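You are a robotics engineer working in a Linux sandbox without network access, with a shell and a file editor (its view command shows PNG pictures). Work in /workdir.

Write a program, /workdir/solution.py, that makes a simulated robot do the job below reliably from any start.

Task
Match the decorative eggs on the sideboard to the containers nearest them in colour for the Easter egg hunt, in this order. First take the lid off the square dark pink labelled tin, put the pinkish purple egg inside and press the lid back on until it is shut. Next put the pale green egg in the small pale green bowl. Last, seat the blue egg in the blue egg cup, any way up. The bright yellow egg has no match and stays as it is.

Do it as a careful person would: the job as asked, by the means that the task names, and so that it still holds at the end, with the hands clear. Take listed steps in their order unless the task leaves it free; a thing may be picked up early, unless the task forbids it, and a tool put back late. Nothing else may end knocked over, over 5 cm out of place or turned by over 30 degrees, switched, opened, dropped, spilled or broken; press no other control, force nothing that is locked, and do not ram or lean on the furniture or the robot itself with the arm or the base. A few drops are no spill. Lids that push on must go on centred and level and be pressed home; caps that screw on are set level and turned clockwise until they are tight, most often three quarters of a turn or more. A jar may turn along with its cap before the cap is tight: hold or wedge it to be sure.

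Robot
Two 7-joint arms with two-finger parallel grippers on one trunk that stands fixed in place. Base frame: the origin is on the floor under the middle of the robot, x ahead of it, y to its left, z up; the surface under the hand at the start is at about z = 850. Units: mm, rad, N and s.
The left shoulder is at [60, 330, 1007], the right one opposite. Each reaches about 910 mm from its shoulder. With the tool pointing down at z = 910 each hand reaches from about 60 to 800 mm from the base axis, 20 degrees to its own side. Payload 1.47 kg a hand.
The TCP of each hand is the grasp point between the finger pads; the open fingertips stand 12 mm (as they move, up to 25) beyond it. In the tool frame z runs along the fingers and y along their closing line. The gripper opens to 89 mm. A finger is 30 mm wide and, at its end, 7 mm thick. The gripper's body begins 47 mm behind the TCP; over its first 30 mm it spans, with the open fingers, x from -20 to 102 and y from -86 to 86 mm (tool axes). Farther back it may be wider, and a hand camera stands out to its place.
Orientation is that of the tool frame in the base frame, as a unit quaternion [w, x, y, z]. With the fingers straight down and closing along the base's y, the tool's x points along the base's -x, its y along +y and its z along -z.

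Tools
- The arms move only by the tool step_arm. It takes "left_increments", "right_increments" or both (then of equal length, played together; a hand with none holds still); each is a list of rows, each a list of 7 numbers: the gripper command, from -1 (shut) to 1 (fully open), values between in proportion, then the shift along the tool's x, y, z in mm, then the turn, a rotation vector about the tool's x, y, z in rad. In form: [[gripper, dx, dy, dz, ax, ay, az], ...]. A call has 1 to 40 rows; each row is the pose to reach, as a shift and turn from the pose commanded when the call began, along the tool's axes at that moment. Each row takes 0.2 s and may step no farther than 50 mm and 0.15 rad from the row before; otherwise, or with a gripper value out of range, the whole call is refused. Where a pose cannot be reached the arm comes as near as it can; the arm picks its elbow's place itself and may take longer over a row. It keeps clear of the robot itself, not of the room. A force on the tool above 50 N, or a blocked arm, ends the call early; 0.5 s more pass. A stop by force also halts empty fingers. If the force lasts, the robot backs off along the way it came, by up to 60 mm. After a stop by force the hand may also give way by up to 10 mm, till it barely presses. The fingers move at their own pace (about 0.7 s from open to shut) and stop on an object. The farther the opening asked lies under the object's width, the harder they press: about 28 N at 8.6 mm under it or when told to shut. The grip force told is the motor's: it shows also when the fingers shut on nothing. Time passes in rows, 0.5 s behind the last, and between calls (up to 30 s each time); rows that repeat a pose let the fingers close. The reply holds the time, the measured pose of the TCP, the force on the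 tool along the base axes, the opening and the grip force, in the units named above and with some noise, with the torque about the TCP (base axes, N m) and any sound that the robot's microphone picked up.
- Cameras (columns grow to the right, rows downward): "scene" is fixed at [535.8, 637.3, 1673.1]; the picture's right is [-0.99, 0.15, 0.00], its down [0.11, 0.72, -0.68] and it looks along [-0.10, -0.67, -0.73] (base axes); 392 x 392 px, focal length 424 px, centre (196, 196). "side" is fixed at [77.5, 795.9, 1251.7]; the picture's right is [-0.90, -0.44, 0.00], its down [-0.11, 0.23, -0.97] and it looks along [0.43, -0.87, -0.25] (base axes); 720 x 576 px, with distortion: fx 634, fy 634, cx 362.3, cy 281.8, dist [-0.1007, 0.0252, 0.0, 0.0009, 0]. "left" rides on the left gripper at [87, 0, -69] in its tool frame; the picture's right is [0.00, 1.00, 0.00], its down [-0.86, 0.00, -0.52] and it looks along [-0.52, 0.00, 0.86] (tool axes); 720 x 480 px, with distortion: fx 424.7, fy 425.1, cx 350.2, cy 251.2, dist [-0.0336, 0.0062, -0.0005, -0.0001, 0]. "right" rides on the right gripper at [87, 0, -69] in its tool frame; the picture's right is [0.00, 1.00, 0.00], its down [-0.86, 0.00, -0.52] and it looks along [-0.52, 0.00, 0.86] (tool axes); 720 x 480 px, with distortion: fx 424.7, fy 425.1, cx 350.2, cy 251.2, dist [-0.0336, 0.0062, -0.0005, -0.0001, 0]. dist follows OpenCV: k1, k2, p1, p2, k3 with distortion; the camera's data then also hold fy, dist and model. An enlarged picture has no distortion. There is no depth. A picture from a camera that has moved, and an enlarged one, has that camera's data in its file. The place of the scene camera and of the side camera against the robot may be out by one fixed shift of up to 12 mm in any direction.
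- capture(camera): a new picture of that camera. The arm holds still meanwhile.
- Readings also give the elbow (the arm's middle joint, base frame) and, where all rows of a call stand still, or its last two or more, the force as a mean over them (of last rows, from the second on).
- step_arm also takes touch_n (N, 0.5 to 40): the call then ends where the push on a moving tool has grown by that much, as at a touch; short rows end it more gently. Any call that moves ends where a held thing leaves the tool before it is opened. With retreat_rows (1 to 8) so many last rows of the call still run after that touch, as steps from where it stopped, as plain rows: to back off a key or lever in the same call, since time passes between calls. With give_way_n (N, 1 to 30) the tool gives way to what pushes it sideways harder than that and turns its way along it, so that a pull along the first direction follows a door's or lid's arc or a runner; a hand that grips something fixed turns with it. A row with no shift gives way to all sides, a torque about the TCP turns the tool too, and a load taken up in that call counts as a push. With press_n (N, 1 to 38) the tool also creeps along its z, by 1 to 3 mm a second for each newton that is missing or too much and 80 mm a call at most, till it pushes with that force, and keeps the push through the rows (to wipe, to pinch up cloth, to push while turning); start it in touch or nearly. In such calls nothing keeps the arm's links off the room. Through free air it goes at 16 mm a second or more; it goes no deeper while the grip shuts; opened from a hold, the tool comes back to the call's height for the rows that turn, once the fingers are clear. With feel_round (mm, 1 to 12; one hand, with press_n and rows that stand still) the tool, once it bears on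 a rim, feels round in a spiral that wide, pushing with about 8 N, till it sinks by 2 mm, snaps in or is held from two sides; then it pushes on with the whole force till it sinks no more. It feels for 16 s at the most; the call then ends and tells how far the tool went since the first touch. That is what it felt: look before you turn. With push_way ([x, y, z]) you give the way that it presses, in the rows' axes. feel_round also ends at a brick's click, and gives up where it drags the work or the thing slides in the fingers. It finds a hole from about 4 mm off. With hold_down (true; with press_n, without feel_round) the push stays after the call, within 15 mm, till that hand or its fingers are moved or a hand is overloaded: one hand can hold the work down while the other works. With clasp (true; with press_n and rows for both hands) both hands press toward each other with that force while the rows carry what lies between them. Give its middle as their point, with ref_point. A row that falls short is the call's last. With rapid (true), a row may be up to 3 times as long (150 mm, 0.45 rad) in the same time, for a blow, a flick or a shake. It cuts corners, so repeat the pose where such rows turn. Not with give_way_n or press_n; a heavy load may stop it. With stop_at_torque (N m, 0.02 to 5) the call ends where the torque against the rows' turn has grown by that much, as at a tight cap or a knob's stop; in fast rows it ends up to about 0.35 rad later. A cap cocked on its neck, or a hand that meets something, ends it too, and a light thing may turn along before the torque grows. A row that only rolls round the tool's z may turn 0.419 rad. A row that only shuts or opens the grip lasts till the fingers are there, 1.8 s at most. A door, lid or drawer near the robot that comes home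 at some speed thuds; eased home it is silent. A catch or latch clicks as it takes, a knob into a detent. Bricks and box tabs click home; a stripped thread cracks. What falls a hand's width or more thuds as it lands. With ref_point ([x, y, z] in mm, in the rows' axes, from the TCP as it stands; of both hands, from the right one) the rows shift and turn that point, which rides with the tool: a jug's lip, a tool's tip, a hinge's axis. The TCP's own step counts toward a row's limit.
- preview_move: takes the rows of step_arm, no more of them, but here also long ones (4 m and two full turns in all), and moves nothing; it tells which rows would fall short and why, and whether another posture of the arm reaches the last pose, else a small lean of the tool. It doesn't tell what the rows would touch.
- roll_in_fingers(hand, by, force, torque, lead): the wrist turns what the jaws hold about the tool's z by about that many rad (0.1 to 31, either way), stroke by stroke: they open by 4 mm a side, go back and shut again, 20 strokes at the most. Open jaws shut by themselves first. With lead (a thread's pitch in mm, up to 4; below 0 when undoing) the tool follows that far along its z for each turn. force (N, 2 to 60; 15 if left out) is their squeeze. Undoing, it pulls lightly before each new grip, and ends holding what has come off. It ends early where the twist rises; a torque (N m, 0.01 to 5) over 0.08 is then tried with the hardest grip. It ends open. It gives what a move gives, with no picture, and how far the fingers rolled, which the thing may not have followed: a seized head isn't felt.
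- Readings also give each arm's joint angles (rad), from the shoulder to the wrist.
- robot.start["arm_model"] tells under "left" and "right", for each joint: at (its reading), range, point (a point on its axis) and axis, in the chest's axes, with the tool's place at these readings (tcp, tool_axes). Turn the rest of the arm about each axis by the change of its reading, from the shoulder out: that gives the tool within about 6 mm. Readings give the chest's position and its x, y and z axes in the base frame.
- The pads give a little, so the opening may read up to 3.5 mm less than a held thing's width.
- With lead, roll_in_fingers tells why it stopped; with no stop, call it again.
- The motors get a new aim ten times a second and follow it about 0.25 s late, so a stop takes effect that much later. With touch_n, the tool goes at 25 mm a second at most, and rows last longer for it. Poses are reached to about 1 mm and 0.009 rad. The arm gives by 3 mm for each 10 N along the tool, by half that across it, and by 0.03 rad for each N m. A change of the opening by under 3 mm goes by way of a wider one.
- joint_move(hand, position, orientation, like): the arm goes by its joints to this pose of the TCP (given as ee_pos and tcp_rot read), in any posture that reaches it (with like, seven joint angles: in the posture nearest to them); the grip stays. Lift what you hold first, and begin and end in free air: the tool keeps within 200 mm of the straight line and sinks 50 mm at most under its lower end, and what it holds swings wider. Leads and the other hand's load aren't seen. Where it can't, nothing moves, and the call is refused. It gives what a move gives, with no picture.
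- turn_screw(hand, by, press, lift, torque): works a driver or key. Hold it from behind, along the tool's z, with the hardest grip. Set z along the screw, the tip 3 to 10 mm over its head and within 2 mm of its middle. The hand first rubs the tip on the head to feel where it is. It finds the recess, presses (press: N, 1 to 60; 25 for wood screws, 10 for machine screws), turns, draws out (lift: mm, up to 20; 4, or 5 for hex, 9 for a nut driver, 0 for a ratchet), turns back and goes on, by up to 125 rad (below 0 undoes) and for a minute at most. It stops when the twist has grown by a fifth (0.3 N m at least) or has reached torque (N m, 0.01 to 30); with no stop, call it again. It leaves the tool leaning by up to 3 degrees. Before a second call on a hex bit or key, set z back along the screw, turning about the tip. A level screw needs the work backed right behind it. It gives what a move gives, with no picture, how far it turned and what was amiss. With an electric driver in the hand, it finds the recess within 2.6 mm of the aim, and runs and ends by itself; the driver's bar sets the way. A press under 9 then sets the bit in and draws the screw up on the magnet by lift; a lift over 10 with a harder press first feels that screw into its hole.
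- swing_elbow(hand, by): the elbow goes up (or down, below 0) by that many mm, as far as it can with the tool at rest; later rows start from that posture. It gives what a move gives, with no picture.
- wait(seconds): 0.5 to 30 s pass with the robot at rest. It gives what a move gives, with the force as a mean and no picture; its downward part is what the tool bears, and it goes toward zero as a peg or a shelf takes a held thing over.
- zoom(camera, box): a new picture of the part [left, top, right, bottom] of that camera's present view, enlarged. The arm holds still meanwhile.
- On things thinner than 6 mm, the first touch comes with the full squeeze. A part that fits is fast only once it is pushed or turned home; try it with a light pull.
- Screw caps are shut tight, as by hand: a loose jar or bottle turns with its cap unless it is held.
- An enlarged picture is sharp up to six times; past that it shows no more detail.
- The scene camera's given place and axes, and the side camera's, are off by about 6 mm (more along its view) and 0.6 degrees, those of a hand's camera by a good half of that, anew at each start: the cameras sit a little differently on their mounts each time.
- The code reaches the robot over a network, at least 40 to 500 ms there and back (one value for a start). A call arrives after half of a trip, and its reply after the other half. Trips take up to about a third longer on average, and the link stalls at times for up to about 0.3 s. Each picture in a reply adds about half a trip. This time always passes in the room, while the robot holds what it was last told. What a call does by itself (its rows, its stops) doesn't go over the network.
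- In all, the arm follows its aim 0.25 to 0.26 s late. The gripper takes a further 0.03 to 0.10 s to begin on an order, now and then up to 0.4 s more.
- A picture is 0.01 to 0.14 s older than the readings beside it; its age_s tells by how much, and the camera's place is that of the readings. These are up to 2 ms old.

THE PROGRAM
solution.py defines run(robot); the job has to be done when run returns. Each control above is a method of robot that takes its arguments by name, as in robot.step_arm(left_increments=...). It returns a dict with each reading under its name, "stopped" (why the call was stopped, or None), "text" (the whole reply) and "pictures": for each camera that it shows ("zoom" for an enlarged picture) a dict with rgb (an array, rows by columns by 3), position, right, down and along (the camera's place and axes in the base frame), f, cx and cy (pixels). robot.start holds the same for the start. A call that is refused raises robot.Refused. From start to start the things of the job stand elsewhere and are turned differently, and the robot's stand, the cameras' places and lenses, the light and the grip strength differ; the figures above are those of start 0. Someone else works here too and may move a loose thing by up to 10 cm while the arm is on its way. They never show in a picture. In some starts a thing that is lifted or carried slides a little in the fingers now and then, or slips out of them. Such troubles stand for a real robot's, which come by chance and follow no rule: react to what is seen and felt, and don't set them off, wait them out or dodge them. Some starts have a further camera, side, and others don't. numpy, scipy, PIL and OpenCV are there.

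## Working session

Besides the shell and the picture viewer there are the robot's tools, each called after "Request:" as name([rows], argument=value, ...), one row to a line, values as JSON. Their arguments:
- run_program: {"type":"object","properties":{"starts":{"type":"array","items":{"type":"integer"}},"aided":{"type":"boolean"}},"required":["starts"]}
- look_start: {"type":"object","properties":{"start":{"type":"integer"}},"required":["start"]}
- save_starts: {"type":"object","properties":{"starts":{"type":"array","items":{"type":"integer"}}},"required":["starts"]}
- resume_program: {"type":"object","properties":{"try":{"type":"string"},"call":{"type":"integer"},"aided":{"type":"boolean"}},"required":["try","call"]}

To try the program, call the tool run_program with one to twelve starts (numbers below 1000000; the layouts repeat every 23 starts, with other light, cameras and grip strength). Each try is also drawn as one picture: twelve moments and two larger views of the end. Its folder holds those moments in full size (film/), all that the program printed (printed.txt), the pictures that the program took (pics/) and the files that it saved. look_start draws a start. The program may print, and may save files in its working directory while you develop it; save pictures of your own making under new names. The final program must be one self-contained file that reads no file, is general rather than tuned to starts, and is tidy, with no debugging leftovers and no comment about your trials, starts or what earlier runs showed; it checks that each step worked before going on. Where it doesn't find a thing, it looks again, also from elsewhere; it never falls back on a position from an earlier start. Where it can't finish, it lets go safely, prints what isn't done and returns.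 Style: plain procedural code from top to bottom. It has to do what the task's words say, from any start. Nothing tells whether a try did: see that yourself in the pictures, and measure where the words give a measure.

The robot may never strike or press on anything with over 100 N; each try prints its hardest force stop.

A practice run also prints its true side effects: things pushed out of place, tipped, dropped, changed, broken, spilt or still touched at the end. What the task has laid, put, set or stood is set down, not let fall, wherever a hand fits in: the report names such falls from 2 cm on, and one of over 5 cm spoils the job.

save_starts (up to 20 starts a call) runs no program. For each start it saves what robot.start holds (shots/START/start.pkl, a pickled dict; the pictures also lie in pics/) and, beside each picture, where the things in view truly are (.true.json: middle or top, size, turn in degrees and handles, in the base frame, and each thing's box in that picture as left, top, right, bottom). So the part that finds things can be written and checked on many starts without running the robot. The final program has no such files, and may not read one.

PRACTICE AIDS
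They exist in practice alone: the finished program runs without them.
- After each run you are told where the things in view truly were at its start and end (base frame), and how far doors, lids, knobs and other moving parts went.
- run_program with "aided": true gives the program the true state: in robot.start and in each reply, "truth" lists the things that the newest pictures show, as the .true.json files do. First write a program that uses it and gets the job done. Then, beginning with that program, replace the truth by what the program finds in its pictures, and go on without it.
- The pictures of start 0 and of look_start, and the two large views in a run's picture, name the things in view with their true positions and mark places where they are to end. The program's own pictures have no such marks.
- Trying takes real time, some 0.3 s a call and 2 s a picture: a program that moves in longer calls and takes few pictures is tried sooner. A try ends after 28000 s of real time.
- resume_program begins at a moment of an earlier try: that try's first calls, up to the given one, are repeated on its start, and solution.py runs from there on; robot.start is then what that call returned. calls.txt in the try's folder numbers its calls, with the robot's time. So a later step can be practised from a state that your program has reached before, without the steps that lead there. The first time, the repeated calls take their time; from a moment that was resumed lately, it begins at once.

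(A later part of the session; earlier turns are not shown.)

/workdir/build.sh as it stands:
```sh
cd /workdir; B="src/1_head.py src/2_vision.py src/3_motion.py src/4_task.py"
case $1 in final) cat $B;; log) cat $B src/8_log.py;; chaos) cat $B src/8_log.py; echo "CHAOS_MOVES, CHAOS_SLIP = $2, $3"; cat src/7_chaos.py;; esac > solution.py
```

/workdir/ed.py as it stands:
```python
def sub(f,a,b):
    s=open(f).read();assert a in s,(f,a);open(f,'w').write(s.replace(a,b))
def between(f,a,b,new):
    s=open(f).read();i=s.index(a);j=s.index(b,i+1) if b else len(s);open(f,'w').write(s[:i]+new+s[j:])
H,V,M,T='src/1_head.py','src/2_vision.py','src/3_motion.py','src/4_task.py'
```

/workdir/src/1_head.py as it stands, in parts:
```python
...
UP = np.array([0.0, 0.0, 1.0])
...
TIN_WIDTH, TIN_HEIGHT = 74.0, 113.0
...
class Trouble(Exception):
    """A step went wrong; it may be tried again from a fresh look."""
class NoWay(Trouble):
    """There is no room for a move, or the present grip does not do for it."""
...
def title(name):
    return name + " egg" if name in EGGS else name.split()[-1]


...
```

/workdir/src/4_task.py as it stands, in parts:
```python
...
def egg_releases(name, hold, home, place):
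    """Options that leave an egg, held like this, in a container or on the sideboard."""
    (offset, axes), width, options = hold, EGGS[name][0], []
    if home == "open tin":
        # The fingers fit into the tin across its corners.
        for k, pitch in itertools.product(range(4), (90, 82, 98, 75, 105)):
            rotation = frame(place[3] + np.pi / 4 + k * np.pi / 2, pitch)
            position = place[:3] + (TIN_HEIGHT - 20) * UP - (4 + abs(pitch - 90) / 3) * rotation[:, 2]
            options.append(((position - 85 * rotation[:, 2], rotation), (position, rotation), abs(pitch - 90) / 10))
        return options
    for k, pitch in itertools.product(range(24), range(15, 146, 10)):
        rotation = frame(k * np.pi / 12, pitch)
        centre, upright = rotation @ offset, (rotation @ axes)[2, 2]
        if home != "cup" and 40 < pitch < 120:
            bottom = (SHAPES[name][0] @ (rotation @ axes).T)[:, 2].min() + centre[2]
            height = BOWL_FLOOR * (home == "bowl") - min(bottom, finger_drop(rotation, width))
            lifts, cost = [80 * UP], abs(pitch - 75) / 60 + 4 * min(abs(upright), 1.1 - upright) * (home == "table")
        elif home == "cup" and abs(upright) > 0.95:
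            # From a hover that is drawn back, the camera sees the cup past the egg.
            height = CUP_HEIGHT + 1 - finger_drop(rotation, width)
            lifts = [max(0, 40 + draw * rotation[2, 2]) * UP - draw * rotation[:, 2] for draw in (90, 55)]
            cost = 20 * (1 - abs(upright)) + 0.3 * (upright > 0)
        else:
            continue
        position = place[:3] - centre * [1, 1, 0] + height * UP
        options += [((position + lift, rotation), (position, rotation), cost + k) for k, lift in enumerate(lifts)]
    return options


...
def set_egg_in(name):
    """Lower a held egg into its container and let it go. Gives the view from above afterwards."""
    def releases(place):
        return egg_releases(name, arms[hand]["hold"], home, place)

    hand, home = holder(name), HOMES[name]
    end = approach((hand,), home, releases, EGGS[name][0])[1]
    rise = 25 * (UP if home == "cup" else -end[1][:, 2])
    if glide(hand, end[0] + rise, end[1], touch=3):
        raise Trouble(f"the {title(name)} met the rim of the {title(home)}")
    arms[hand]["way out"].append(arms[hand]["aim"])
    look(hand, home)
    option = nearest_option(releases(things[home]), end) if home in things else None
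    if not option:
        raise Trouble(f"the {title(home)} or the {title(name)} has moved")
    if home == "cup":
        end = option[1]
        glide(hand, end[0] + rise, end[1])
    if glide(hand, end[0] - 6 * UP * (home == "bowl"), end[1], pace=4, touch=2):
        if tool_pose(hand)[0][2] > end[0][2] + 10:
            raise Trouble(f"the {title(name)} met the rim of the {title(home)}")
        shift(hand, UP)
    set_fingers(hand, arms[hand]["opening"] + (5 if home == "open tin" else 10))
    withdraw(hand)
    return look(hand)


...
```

View /workdir/view/one.jpg

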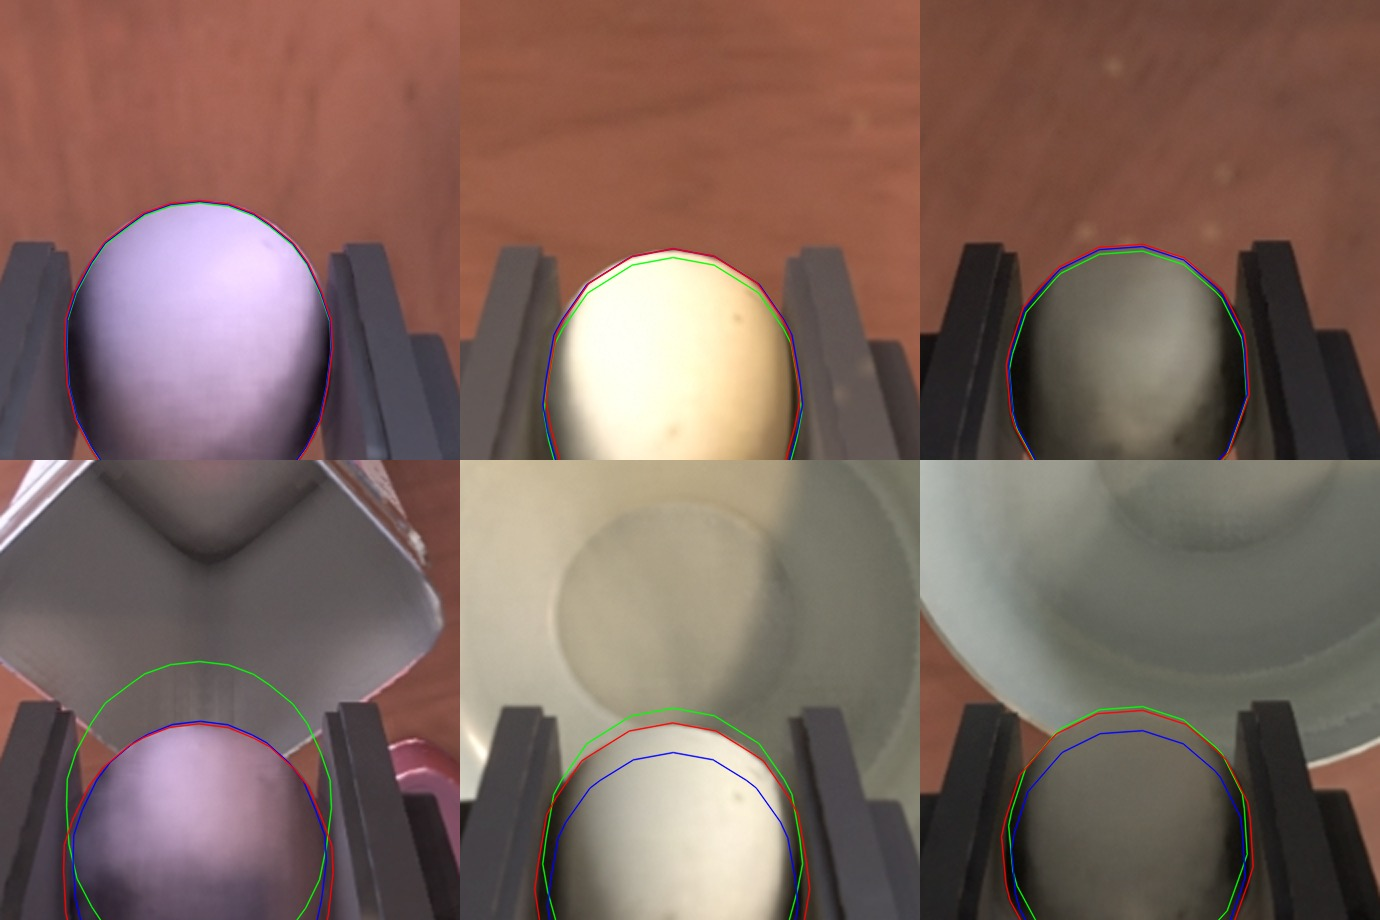

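```bash
cd /workdir && cat > e2.py <<'EOF'
from ed import *
sub(T,'''        # The fingers fit into the tin across its corners.
''','''        # The fingers fit into the tin across its corners, and share the room with an egg that is off their middle.
''')
sub(T,'''            position = place[:3] + (TIN_HEIGHT - 20) * UP - (4 + abs(pitch - 90) / 3) * rotation[:, 2]
''','''            position = place[:3] + (TIN_HEIGHT - 20) * UP - rotation @ [0.3 * offset[0], 0, 4 + abs(pitch - 90) / 3]
''')
sub(T,'''raise Trouble(f"the {title(name)} met the rim of''','''raise NoWay(f"the {title(name)} met the rim of''')
EOF
python3 e2.py && bash build.sh chaos 0 "['pink','green','blue','lid']" && python3 -c "import solution"
```

```text
(no output)
```

Request:
run_program(starts=[0,1,3,4,5,6,7,8,9,10], aided=true)

```text
start 0: the program ran to its end; ended at 299 s after 150 calls; force stops 0; side effects: egg was dropped, not set down; decorative egg was let fall 8 cm into its place; picture: runs/024_start0/film.png
truly, at the start (base frame, mm): tea tin middle [396.0, -119.0, 906.0], turned 10.0 degrees; decorative egg middle [393.0, 250.0, 868.0], turned 180.0 degrees; decorative egg middle [633.0, -181.0, 872.0], turned 47.0 degrees; small bowl middle [625.0, 211.0, 873.0], turned -97.0 degrees; decorative egg middle [463.0, 150.0, 868.0], turned 180.0 degrees; egg cup middle [622.0, -32.0, 881.0], turned -142.0 degrees; lid middle [396.0, -119.0, 957.0], turned 10.0 degrees; table lamp switch middle [444.0, -370.0, 942.0], slid to -0.0 (shut 0.0, open 2.0); table lamp middle [528.0, -370.0, 1060.0], turned -90.0 degrees; teapot lid middle [486.0, 447.0, 979.0], turned -120.0 degrees
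truly, at the end (base frame, mm): tea tin middle [396.0, -120.0, 906.0], turned 11.0 degrees; decorative egg middle [403.0, -112.0, 872.0], turned 156.0 degrees; decorative egg middle [629.0, 185.0, 873.0], turned 25.0 degrees; small bowl middle [625.0, 211.0, 873.0], turned -97.0 degrees; decorative egg middle [622.0, -33.0, 905.0], turned 165.0 degrees; egg cup middle [622.0, -32.0, 881.0], turned -142.0 degrees; lid middle [396.0, -120.0, 957.0], turned 10.0 degrees; table lamp switch middle [444.0, -370.0, 942.0], slid to -0.0 (shut 0.0, open 2.0)
truly, parts that move: table lamp switch slides from 0 (shut) to 2 (open) mm: -0 at the start, -0 to -0 on the way, -0 at the end; top right sideboard drawer slides from 0 (shut) to 338 (open) mm: 0 at the start, 0 to 0 on the way, 0 at the end; top left sideboard drawer slides from 0 (shut) to 338 (open) mm: 0 at the start, 0 to 0 on the way, 0 at the end
[222] CHAOS slip green [623.1 215.  967.8]
[225] Trouble: the green egg has slipped out of the fingers.
[298] The job is done.
[298] cpu 45 calls 150 taps 1

start 1: the program ran to its end; ended at 217 s after 117 calls; force stops 0; side effects: egg was pushed out of place; picture: runs/024_start1/film.png
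truly, at the start (base frame, mm): tea tin middle [372.0, -86.0, 906.0], turned -179.0 degrees; decorative egg middle [393.0, 250.0, 868.0], turned -180.0 degrees; decorative egg middle [590.0, -170.0, 872.0], turned 103.0 degrees; small bowl middle [607.0, 184.0, 873.0], turned 7.0 degrees; decorative egg middle [463.0, 150.0, 868.0], turned -180.0 degrees; egg cup middle [557.0, -31.0, 881.0], turned -156.0 degrees; lid middle [372.0, -86.0, 957.0], turned -179.0 degrees; table lamp switch middle [444.0, -370.0, 942.0], slid to -0.0 (shut 0.0, open 2.0)
truly, at the end (base frame, mm): tea tin middle [374.0, -85.0, 906.0], turned -179.0 degrees; decorative egg middle [375.0, -72.0, 872.0], turned 136.0 degrees; decorative egg middle [732.0, -12.0, 866.0], turned -152.0 degrees; small bowl middle [607.0, 184.0, 873.0], turned 7.0 degrees; decorative egg middle [463.0, 150.0, 868.0], turned -180.0 degrees; egg cup middle [557.0, -31.0, 881.0], turned -156.0 degrees; lid middle [374.0, -85.0, 957.0], turned -88.0 degrees; table lamp switch middle [444.0, -370.0, 942.0], slid to -0.0 (shut 0.0, open 2.0)
truly, parts that move: table lamp switch slides from 0 (shut) to 2 (open) mm: -0 at the start, -0 to -0 on the way, -0 at the end; top right sideboard drawer slides from 0 (shut) to 338 (open) mm: 0 at the start, 0 to 0 on the way, 0 at the end; top left sideboard drawer slides from 0 (shut) to 338 (open) mm: 0 at the start, 0 to 0 on the way, 0 at the end
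[179] CHAOS slip green [619.5   9.4 975.7]
[182] Trouble: the green egg has slipped out of the fingers.
[190] Trouble: there is no room for a hand at the green egg.
[190] Trouble: there is no room for a hand at the green egg.
[190] Trouble: there is no room for a hand at the green egg.
[190] Trouble: there is no room for a hand at the green egg.
[190] Not done: the green egg in the bowl; the blue egg in the egg cup.
[190] cpu 40 calls 117 taps 1

start 3: the program ran to its end; ended at 285 s after 139 calls; force stops 0; side effects: none; picture: runs/024_start3/film.png
truly, at the start (base frame, mm): tea tin middle [346.0, -154.0, 906.0], turned -83.0 degrees; decorative egg middle [343.0, 200.0, 868.0], turned -180.0 degrees; decorative egg middle [498.0, -67.0, 872.0], turned -94.0 degrees; small bowl middle [579.0, 138.0, 873.0], turned -13.0 degrees; decorative egg middle [413.0, 100.0, 868.0], turned -180.0 degrees; egg cup middle [478.0, -156.0, 881.0], turned 17.0 degrees; lid middle [346.0, -154.0, 957.0], turned -83.0 degrees; teapot lid middle [436.0, 397.0, 979.0], turned -120.0 degrees; table lamp switch middle [394.0, -420.0, 942.0], slid to -0.0 (shut 0.0, open 2.0); table lamp middle [478.0, -420.0, 1060.0], turned -90.0 degrees; decorative egg middle [603.0, 10.0, 875.0], turned -180.0 degrees; teapot middle [438.0, 400.0, 909.0], turned -120.0 degrees
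truly, at the end (base frame, mm): tea tin middle [348.0, -152.0, 906.0], turned -82.0 degrees; decorative egg middle [355.0, -148.0, 872.0], turned 61.0 degrees; decorative egg middle [565.0, 115.0, 874.0], turned -28.0 degrees; small bowl middle [579.0, 138.0, 873.0], turned -13.0 degrees; decorative egg middle [477.0, -158.0, 905.0], turned 151.0 degrees; egg cup middle [478.0, -156.0, 881.0], turned 17.0 degrees; lid middle [348.0, -152.0, 957.0], turned -82.0 degrees; teapot lid middle [436.0, 397.0, 979.0], turned -120.0 degrees; table lamp switch middle [394.0, -420.0, 942.0], slid to -0.0 (shut 0.0, open 2.0)
truly, parts that move: table lamp switch slides from 0 (shut) to 2 (open) mm: -0 at the start, -0 to -0 on the way, -0 at the end; top right sideboard drawer slides from 0 (shut) to 338 (open) mm: 0 at the start, 0 to 0 on the way, 0 at the end; top left sideboard drawer slides from 0 (shut) to 338 (open) mm: 0 at the start, 0 to 0 on the way, 0 at the end
[66] CHAOS slip lid [321.2  -3.3 916.8]
[69] Trouble: the lid has slipped out of the fingers.
[284] The job is done.
[284] cpu 43 calls 139 taps 1

start 4: the program ran to its end; ended at 316 s after 156 calls; force stops 0; side effects: none; picture: runs/024_start4/film.png
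truly, at the start (base frame, mm): tea tin middle [449.0, -229.0, 906.0], turned -3.0 degrees; decorative egg middle [443.0, 150.0, 868.0], turned 180.0 degrees; decorative egg middle [607.0, -220.0, 872.0], turned 166.0 degrees; small bowl middle [695.0, 88.0, 873.0], turned -134.0 degrees; decorative egg middle [513.0, 50.0, 868.0], turned 180.0 degrees; egg cup middle [615.0, -59.0, 881.0], turned -101.0 degrees; lid middle [449.0, -229.0, 957.0], turned -3.0 degrees; table lamp switch middle [494.0, -470.0, 942.0], slid to -0.0 (shut 0.0, open 2.0); table lamp middle [578.0, -470.0, 1060.0], turned -90.0 degrees
truly, at the end (base frame, mm): tea tin middle [452.0, -229.0, 906.0], turned -4.0 degrees; decorative egg middle [443.0, -231.0, 872.0], turned 133.0 degrees; decorative egg middle [716.0, 73.0, 873.0], turned -135.0 degrees; small bowl middle [695.0, 88.0, 873.0], turned -134.0 degrees; decorative egg middle [616.0, -60.0, 905.0], turned -146.0 degrees; egg cup middle [615.0, -59.0, 881.0], turned -101.0 degrees; lid middle [452.0, -229.0, 957.0], turned -4.0 degrees; teapot lid middle [536.0, 347.0, 979.0], turned -120.0 degrees
truly, parts that move: table lamp switch slides from 0 (shut) to 2 (open) mm: -0 at the start, -0 to -0 on the way, -0 at the end; top right sideboard drawer slides from 0 (shut) to 338 (open) mm: 0 at the start, 0 to 0 on the way, 0 at the end; top left sideboard drawer slides from 0 (shut) to 338 (open) mm: 0 at the start, 0 to 0 on the way, 0 at the end
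strayed 0.42
[109] CHAOS slip pink [ 449.1 -228.7 1032.4]
[113] Trouble: the pink egg has slipped out of the fingers.
[315] The job is done.
[315] cpu 46 calls 156 taps 1

start 5: the program ran to its end; ended at 323 s after 171 calls; force stops 0; side effects: none; picture: runs/024_start5/film.png
truly, at the start (base frame, mm): tea tin middle [513.0, -62.0, 906.0], turned -98.0 degrees; decorative egg middle [443.0, 250.0, 868.0], turned 180.0 degrees; decorative egg middle [619.0, -167.0, 872.0], turned 17.0 degrees; small bowl middle [729.0, 201.0, 873.0], turned -105.0 degrees; decorative egg middle [513.0, 150.0, 868.0], turned 180.0 degrees; egg cup middle [617.0, 76.0, 881.0], turned 173.0 degrees; lid middle [513.0, -62.0, 957.0], turned -98.0 degrees; table lamp switch middle [494.0, -370.0, 942.0], slid to -0.0 (shut 0.0, open 2.0); teapot lid middle [536.0, 447.0, 979.0], turned -120.0 degrees; table lamp middle [578.0, -370.0, 1060.0], turned -90.0 degrees
truly, at the end (base frame, mm): tea tin middle [514.0, -60.0, 906.0], turned -97.0 degrees; decorative egg middle [525.0, -71.0, 872.0], turned 144.0 degrees; decorative egg middle [708.0, 220.0, 874.0], turned 60.0 degrees; small bowl middle [729.0, 201.0, 873.0], turned -105.0 degrees; decorative egg middle [618.0, 74.0, 905.0], turned -141.0 degrees; egg cup middle [617.0, 76.0, 881.0], turned 173.0 degrees; table lamp switch middle [494.0, -370.0, 942.0], slid to -0.0 (shut 0.0, open 2.0)
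truly, parts that move: table lamp switch slides from 0 (shut) to 2 (open) mm: -0 at the start, -0 to -0 on the way, -0 at the end; top right sideboard drawer slides from 0 (shut) to 338 (open) mm: 0 at the start, 0 to 0 on the way, 0 at the end; top left sideboard drawer slides from 0 (shut) to 338 (open) mm: 0 at the start, 0 to 0 on the way, 0 at the end
[100] CHAOS slip pink [ 514.9  -60.1 1032.3]
[104] Trouble: the pink egg has slipped out of the fingers.
[322] The job is done.
[322] cpu 42 calls 171 taps 9

start 6: the program ran to its end; ended at 321 s after 155 calls; force stops 0; side effects: none; picture: runs/024_start6/film.png
truly, at the start (base frame, mm): tea tin middle [461.0, -211.0, 906.0], turned -119.0 degrees; decorative egg middle [443.0, 200.0, 868.0], turned 180.0 degrees; decorative egg middle [558.0, -201.0, 872.0], turned 75.0 degrees; small bowl middle [718.0, 140.0, 873.0], turned -148.0 degrees; decorative egg middle [513.0, 100.0, 868.0], turned 180.0 degrees; egg cup middle [408.0, 102.0, 881.0], turned -37.0 degrees; lid middle [461.0, -211.0, 957.0], turned -119.0 degrees; table lamp switch middle [494.0, -420.0, 942.0], slid to -0.0 (shut 0.0, open 2.0); table lamp middle [578.0, -420.0, 1060.0], turned -90.0 degrees
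truly, at the end (base frame, mm): tea tin middle [462.0, -211.0, 906.0], turned -119.0 degrees; decorative egg middle [462.0, -205.0, 872.0], turned -169.0 degrees; decorative egg middle [703.0, 125.0, 873.0], turned 148.0 degrees; small bowl middle [718.0, 140.0, 873.0], turned -148.0 degrees; decorative egg middle [407.0, 102.0, 905.0], turned -26.0 degrees; egg cup middle [408.0, 102.0, 881.0], turned -37.0 degrees; lid middle [462.0, -211.0, 957.0], turned -29.0 degrees
truly, parts that move: table lamp switch slides from 0 (shut) to 2 (open) mm: -0 at the start, -0 to -0 on the way, -0 at the end; top right sideboard drawer slides from 0 (shut) to 338 (open) mm: 0 at the start, 0 to 0 on the way, 0 at the end; top left sideboard drawer slides from 0 (shut) to 338 (open) mm: 0 at the start, 0 to 0 on the way, 0 at the end
[256] CHAOS slip blue [490.7 149.8 976.7]
[259] Trouble: the blue egg has slipped out of the fingers.
[298] slid blue hold [ 0.9 -0.  11.6] d [-1.  -0.  -1.3] [ 2.  -9.5  1.9]
[319] The job is done.
[319] cpu 52 calls 155 taps 2

start 7: the program ran to its end; ended at 173 s after 95 calls; force stops 0; side effects: none; picture: runs/024_start7/film.png
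truly, at the start (base frame, mm): tea tin middle [455.0, -215.0, 906.0], turned 126.0 degrees; decorative egg middle [443.0, 150.0, 868.0], turned -180.0 degrees; decorative egg middle [687.0, -216.0, 872.0], turned -163.0 degrees; small bowl middle [653.0, 96.0, 873.0], turned 158.0 degrees; decorative egg middle [513.0, 50.0, 868.0], turned -180.0 degrees; egg cup middle [432.0, 49.0, 881.0], turned 150.0 degrees; lid middle [455.0, -215.0, 957.0], turned 126.0 degrees; table lamp switch middle [494.0, -470.0, 942.0], slid to -0.0 (shut 0.0, open 2.0)
truly, at the end (base frame, mm): tea tin middle [455.0, -215.0, 906.0], turned 126.0 degrees; decorative egg middle [471.0, -211.0, 872.0], turned 48.0 degrees; decorative egg middle [687.0, -216.0, 872.0], turned -163.0 degrees; small bowl middle [653.0, 96.0, 873.0], turned 158.0 degrees; decorative egg middle [513.0, 50.0, 868.0], turned -180.0 degrees; egg cup middle [432.0, 49.0, 881.0], turned 150.0 degrees; teapot lid middle [536.0, 347.0, 979.0], turned -120.0 degrees
truly, parts that move: table lamp switch slides from 0 (shut) to 2 (open) mm: -0 at the start, -0 to -0 on the way, -0 at the end; top right sideboard drawer slides from 0 (shut) to 338 (open) mm: 0 at the start, 0 to 0 on the way, 0 at the end; top left sideboard drawer slides from 0 (shut) to 338 (open) mm: 0 at the start, 0 to 0 on the way, 0 at the end
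[142] CHAOS slip lid [ 479.1 -246.6 1059.1]
[145] Trouble: the lid has slipped out of the fingers.
[151] Trouble: there is no room for a hand at the lid.
[151] Trouble: there is no room for a hand at the lid.
[151] Trouble: there is no room for a hand at the lid.
[151] Trouble: there is no room for a hand at the lid.
[151] Not done: the lid pressed back on; the green egg in the bowl; the blue egg in the egg cup.
[151] cpu 24 calls 95 taps 0

start 8: the program ran to its end; ended at 262 s after 140 calls; force stops 0; side effects: none; picture: runs/024_start8/film.png
truly, at the start (base frame, mm): tea tin middle [461.0, -202.0, 906.0], turned -143.0 degrees; decorative egg middle [443.0, 200.0, 868.0], turned 180.0 degrees; decorative egg middle [640.0, -67.0, 872.0], turned -36.0 degrees; small bowl middle [646.0, 139.0, 873.0], turned 49.0 degrees; decorative egg middle [513.0, 100.0, 868.0], turned 180.0 degrees; egg cup middle [397.0, 118.0, 881.0], turned 30.0 degrees; lid middle [461.0, -202.0, 957.0], turned -143.0 degrees; teapot lid middle [536.0, 397.0, 979.0], turned -120.0 degrees; table lamp switch middle [494.0, -420.0, 942.0], slid to -0.0 (shut 0.0, open 2.0)
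truly, at the end (base frame, mm): tea tin middle [462.0, -202.0, 906.0], turned -143.0 degrees; decorative egg middle [452.0, -193.0, 872.0], turned 173.0 degrees; decorative egg middle [647.0, 143.0, 878.0], turned -24.0 degrees; small bowl middle [646.0, 139.0, 873.0], turned 49.0 degrees; decorative egg middle [397.0, 116.0, 906.0], turned 125.0 degrees; egg cup middle [397.0, 118.0, 881.0], turned 30.0 degrees; lid middle [462.0, -202.0, 957.0], turned 127.0 degrees
truly, parts that move: table lamp switch slides from 0 (shut) to 2 (open) mm: -0 at the start, -0 to -0 on the way, -0 at the end; top right sideboard drawer slides from 0 (shut) to 338 (open) mm: 0 at the start, 0 to 0 on the way, 0 at the end; top left sideboard drawer slides from 0 (shut) to 338 (open) mm: 0 at the start, 0 to 0 on the way, 0 at the end
[100] CHAOS slip pink [ 459.5 -203.7 1032.2]
[103] Trouble: the pink egg has slipped out of the fingers.
[261] The job is done.
[261] cpu 46 calls 140 taps 1

start 9: the program ran to its end; ended at 255 s after 139 calls; force stops 0; side effects: none; picture: runs/024_start9/film.png
truly, at the start (base frame, mm): tea tin middle [352.0, -153.0, 906.0], turned -117.0 degrees; decorative egg middle [393.0, 250.0, 868.0], turned -180.0 degrees; decorative egg middle [507.0, -207.0, 872.0], turned -83.0 degrees; small bowl middle [618.0, 175.0, 873.0], turned -97.0 degrees; decorative egg middle [463.0, 150.0, 868.0], turned -180.0 degrees; egg cup middle [527.0, -33.0, 881.0], turned 131.0 degrees; lid middle [352.0, -153.0, 957.0], turned -117.0 degrees; table lamp switch middle [444.0, -370.0, 942.0], slid to -0.0 (shut 0.0, open 2.0); table lamp middle [528.0, -370.0, 1060.0], turned -90.0 degrees; teapot lid middle [486.0, 447.0,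 979.0], turned -120.0 degrees; decorative egg middle [653.0, 60.0, 875.0], turned -180.0 degrees
truly, at the end (base frame, mm): tea tin middle [354.0, -152.0, 906.0], turned -116.0 degrees; decorative egg middle [354.0, -137.0, 872.0], turned 125.0 degrees; decorative egg middle [618.0, 153.0, 873.0], turned 19.0 degrees; small bowl middle [618.0, 175.0, 873.0], turned -97.0 degrees; decorative egg middle [527.0, -35.0, 906.0], turned 166.0 degrees; egg cup middle [527.0, -33.0, 881.0], turned 131.0 degrees; lid middle [354.0, -152.0, 957.0], turned -116.0 degrees; table lamp switch middle [444.0, -370.0, 942.0], slid to -0.0 (shut 0.0, open 2.0)
truly, parts that move: table lamp switch slides from 0 (shut) to 2 (open) mm: -0 at the start, -0 to -0 on the way, -0 at the end; top right sideboard drawer slides from 0 (shut) to 338 (open) mm: 0 at the start, 0 to 0 on the way, 0 at the end; top left sideboard drawer slides from 0 (shut) to 338 (open) mm: 0 at the start, 0 to 0 on the way, 0 at the end
[254] The job is done.
[254] cpu 46 calls 139 taps 1

start 10: the program ran to its end; ended at 234 s after 137 calls; force stops 0; side effects: egg was dropped, not set down; decorative egg was let fall 7 cm into its place; picture: runs/024_start10/film.png
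truly, at the start (base frame, mm): tea tin middle [405.0, -115.0, 906.0], turned -58.0 degrees; decorative egg middle [393.0, 200.0, 868.0], turned 180.0 degrees; decorative egg middle [561.0, -249.0, 872.0], turned 67.0 degrees; small bowl middle [637.0, 148.0, 873.0], turned -113.0 degrees; decorative egg middle [463.0, 100.0, 868.0], turned 180.0 degrees; egg cup middle [544.0, -114.0, 881.0], turned -72.0 degrees; lid middle [405.0, -115.0, 957.0], turned -58.0 degrees; teapot lid middle [486.0, 397.0, 979.0], turned -120.0 degrees; table lamp switch middle [444.0, -420.0, 942.0], slid to -0.0 (shut 0.0, open 2.0); decorative egg middle [653.0, 10.0, 875.0], turned 180.0 degrees; table lamp middle [528.0, -420.0, 1060.0], turned -90.0 degrees; teapot middle [488.0, 400.0, 909.0], turned -120.0 degrees
truly, at the end (base frame, mm): tea tin middle [405.0, -114.0, 906.0], turned -58.0 degrees; decorative egg middle [401.0, -102.0, 872.0], turned 172.0 degrees; decorative egg middle [639.0, 124.0, 873.0], turned -14.0 degrees; small bowl middle [637.0, 148.0, 873.0], turned -113.0 degrees; decorative egg middle [542.0, -114.0, 906.0], turned 167.0 degrees; egg cup middle [544.0, -114.0, 881.0], turned -72.0 degrees; lid middle [405.0, -114.0, 957.0], turned -148.0 degrees; teapot lid middle [486.0, 397.0, 979.0], turned -120.0 degrees; table lamp switch middle [444.0, -420.0, 942.0], slid to -0.0 (shut 0.0, open 2.0)
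truly, parts that move: table lamp switch slides from 0 (shut) to 2 (open) mm: -0 at the start, -0 to -0 on the way, -0 at the end; top right sideboard drawer slides from 0 (shut) to 338 (open) mm: 0 at the start, 0 to 0 on the way, 0 at the end; top left sideboard drawer slides from 0 (shut) to 338 (open) mm: 0 at the start, 0 to 0 on the way, 0 at the end
[170] CHAOS slip green [634.4 138.4 966. ]
[174] Trouble: the green egg has slipped out of the fingers.
[233] The job is done.
[233] cpu 43 calls 137 taps 1
```

```bash
cd /workdir && tail -22 runs/024_start7/log.txt | cut -c1-220; ls runs/024_start7 runs/024_start7/film; tail -15 runs/024_start1/log.txt | cut -c1-220
```

```text
 141.8 76 approach r [ 479.1 -246.6 1059.1] e [-0.1  0.  -0.5] F [-0.2  0.4 -0.4] w 81.5
 141.8 PRINT CHAOS slip lid [ 479.1 -246.6 1059.1]
 144.9 78 approach r [ 478.8 -245.9 1059.9] e [-0.4  0.7  0.3] F [-0.1 -0.2 -0.2] w 66.9
 144.9 PRINT Trouble: the lid has slipped out of the fingers.
 150.0 80 park r [ 369.1 -201.7 1180. ] e [ 0.1  0.6 -0.1] F [-0.1  0.1  0.6] w 66.9
 151.3 81 park r [ 230.1 -230.1 1270.3] e [ 0.1 -0.1  0.3] F [-0.1  0.1  0.4] w 66.9
 151.3 LOOK 16 l overview bowl0 teap0 cup0 blue0 gree0
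 151.3 LOOK 17 r overview lamp0 cup0 open0 NEW lid [ 527.6 -301.2] blue0 gree0
 151.3 PRINT Trouble: there is no room for a hand at the lid.
 151.3 LOOK 18 l overview bowl0 teap0 cup0 blue0 gree0
 151.3 LOOK 19 r overview lamp0 cup0 open0 lid0 blue0 gree0
 151.3 PRINT Trouble: there is no room for a hand at the lid.
 151.3 LOOK 20 l overview bowl0 teap0 cup0 blue0 gree0
 151.3 LOOK 21 r overview lamp0 cup0 open0 lid0 blue0 gree0
 151.3 PRINT Trouble: there is no room for a hand at the lid.
 151.3 LOOK 22 l overview bowl0 teap0 cup0 blue0 gree0
 151.3 LOOK 23 r overview lamp0 cup0 open0 lid0 blue0 gree0
 151.3 PRINT Trouble: there is no room for a hand at the lid.
 151.3 LOOK 24 l overview bowl0 teap0 cup0 blue0 gree0
 151.3 LOOK 25 r overview lamp0 cup0 open0 lid0 blue0 gree0
 151.3 PRINT Not done: the lid pressed back on; the green egg in the bowl; the blue egg in the egg cup.
 151.3 PRINT cpu 24 calls 95 taps 0
runs/024_start7:
calls.txt
film
film.png
log.txt
looks.pkl
pics
printed.txt
solution.py

runs/024_start7/film:
00_0s.png
01_13s.png
02_24s.png
03_44s.png
04_57s.png
05_73s.png
06_90s.png
07_104s.png
08_120s.png
09_143s.png
10_162s.png
11_173s.png
 190.2 LOOK 23 r overview bowl0 lamp0 cup0 shut0 blue0 NEW green [731.3 -11.1]
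 190.2 PRINT Trouble: there is no room for a hand at the green egg.
 190.2 LOOK 24 l overview bowl0 teap0 cup0 shut0 blue0 gree0
 190.2 LOOK 25 r overview bowl0 lamp0 cup0 shut0 blue0 gree0
 190.2 PRINT Trouble: there is no room for a hand at the green egg.
 190.2 LOOK 26 l overview bowl0 teap0 cup0 shut0 blue0 gree0
 190.2 LOOK 27 r overview bowl0 lamp0 cup0 shut0 blue0 gree0
 190.2 PRINT Trouble: there is no room for a hand at the green egg.
 190.2 LOOK 28 l overview bowl0 teap0 cup0 shut0 blue0 gree0
 190.2 LOOK 29 r overview bowl0 lamp0 cup0 shut0 blue0 gree0
 190.2 PRINT Trouble: there is no room for a hand at the green egg.
 190.2 LOOK 30 l overview bowl0 teap0 cup0 shut0 blue0 gree0
 190.2 LOOK 31 r overview bowl0 lamp0 cup0 shut0 blue0 gree0
 190.2 PRINT Not done: the green egg in the bowl; the blue egg in the egg cup.
 190.2 PRINT cpu 40 calls 117 taps 1
```

View /workdir/runs/024_start7/film.png

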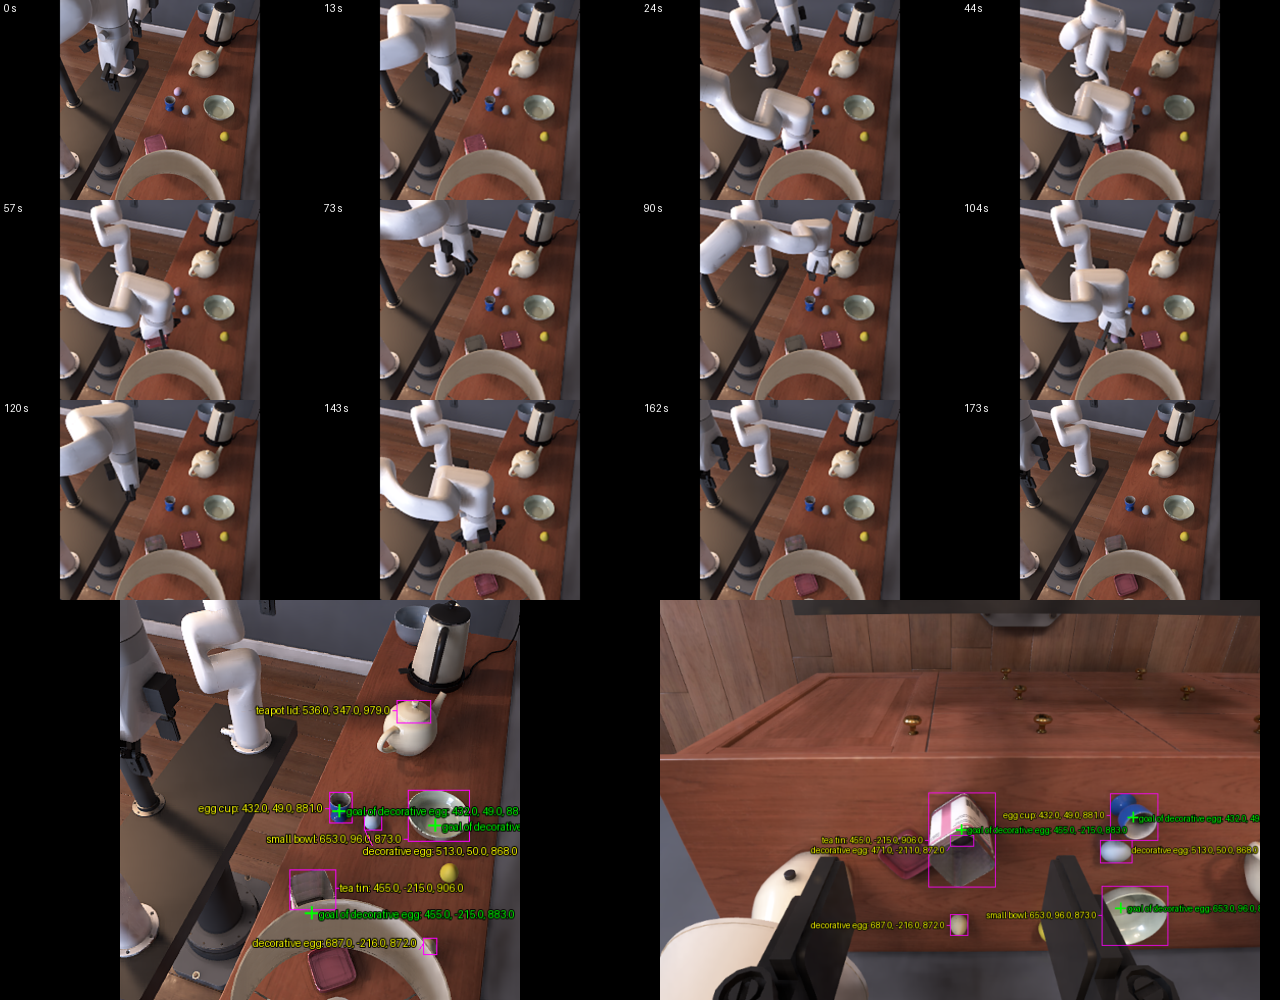

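```bash
cd /workdir && bash build.sh log
```

```text
(no output)
```

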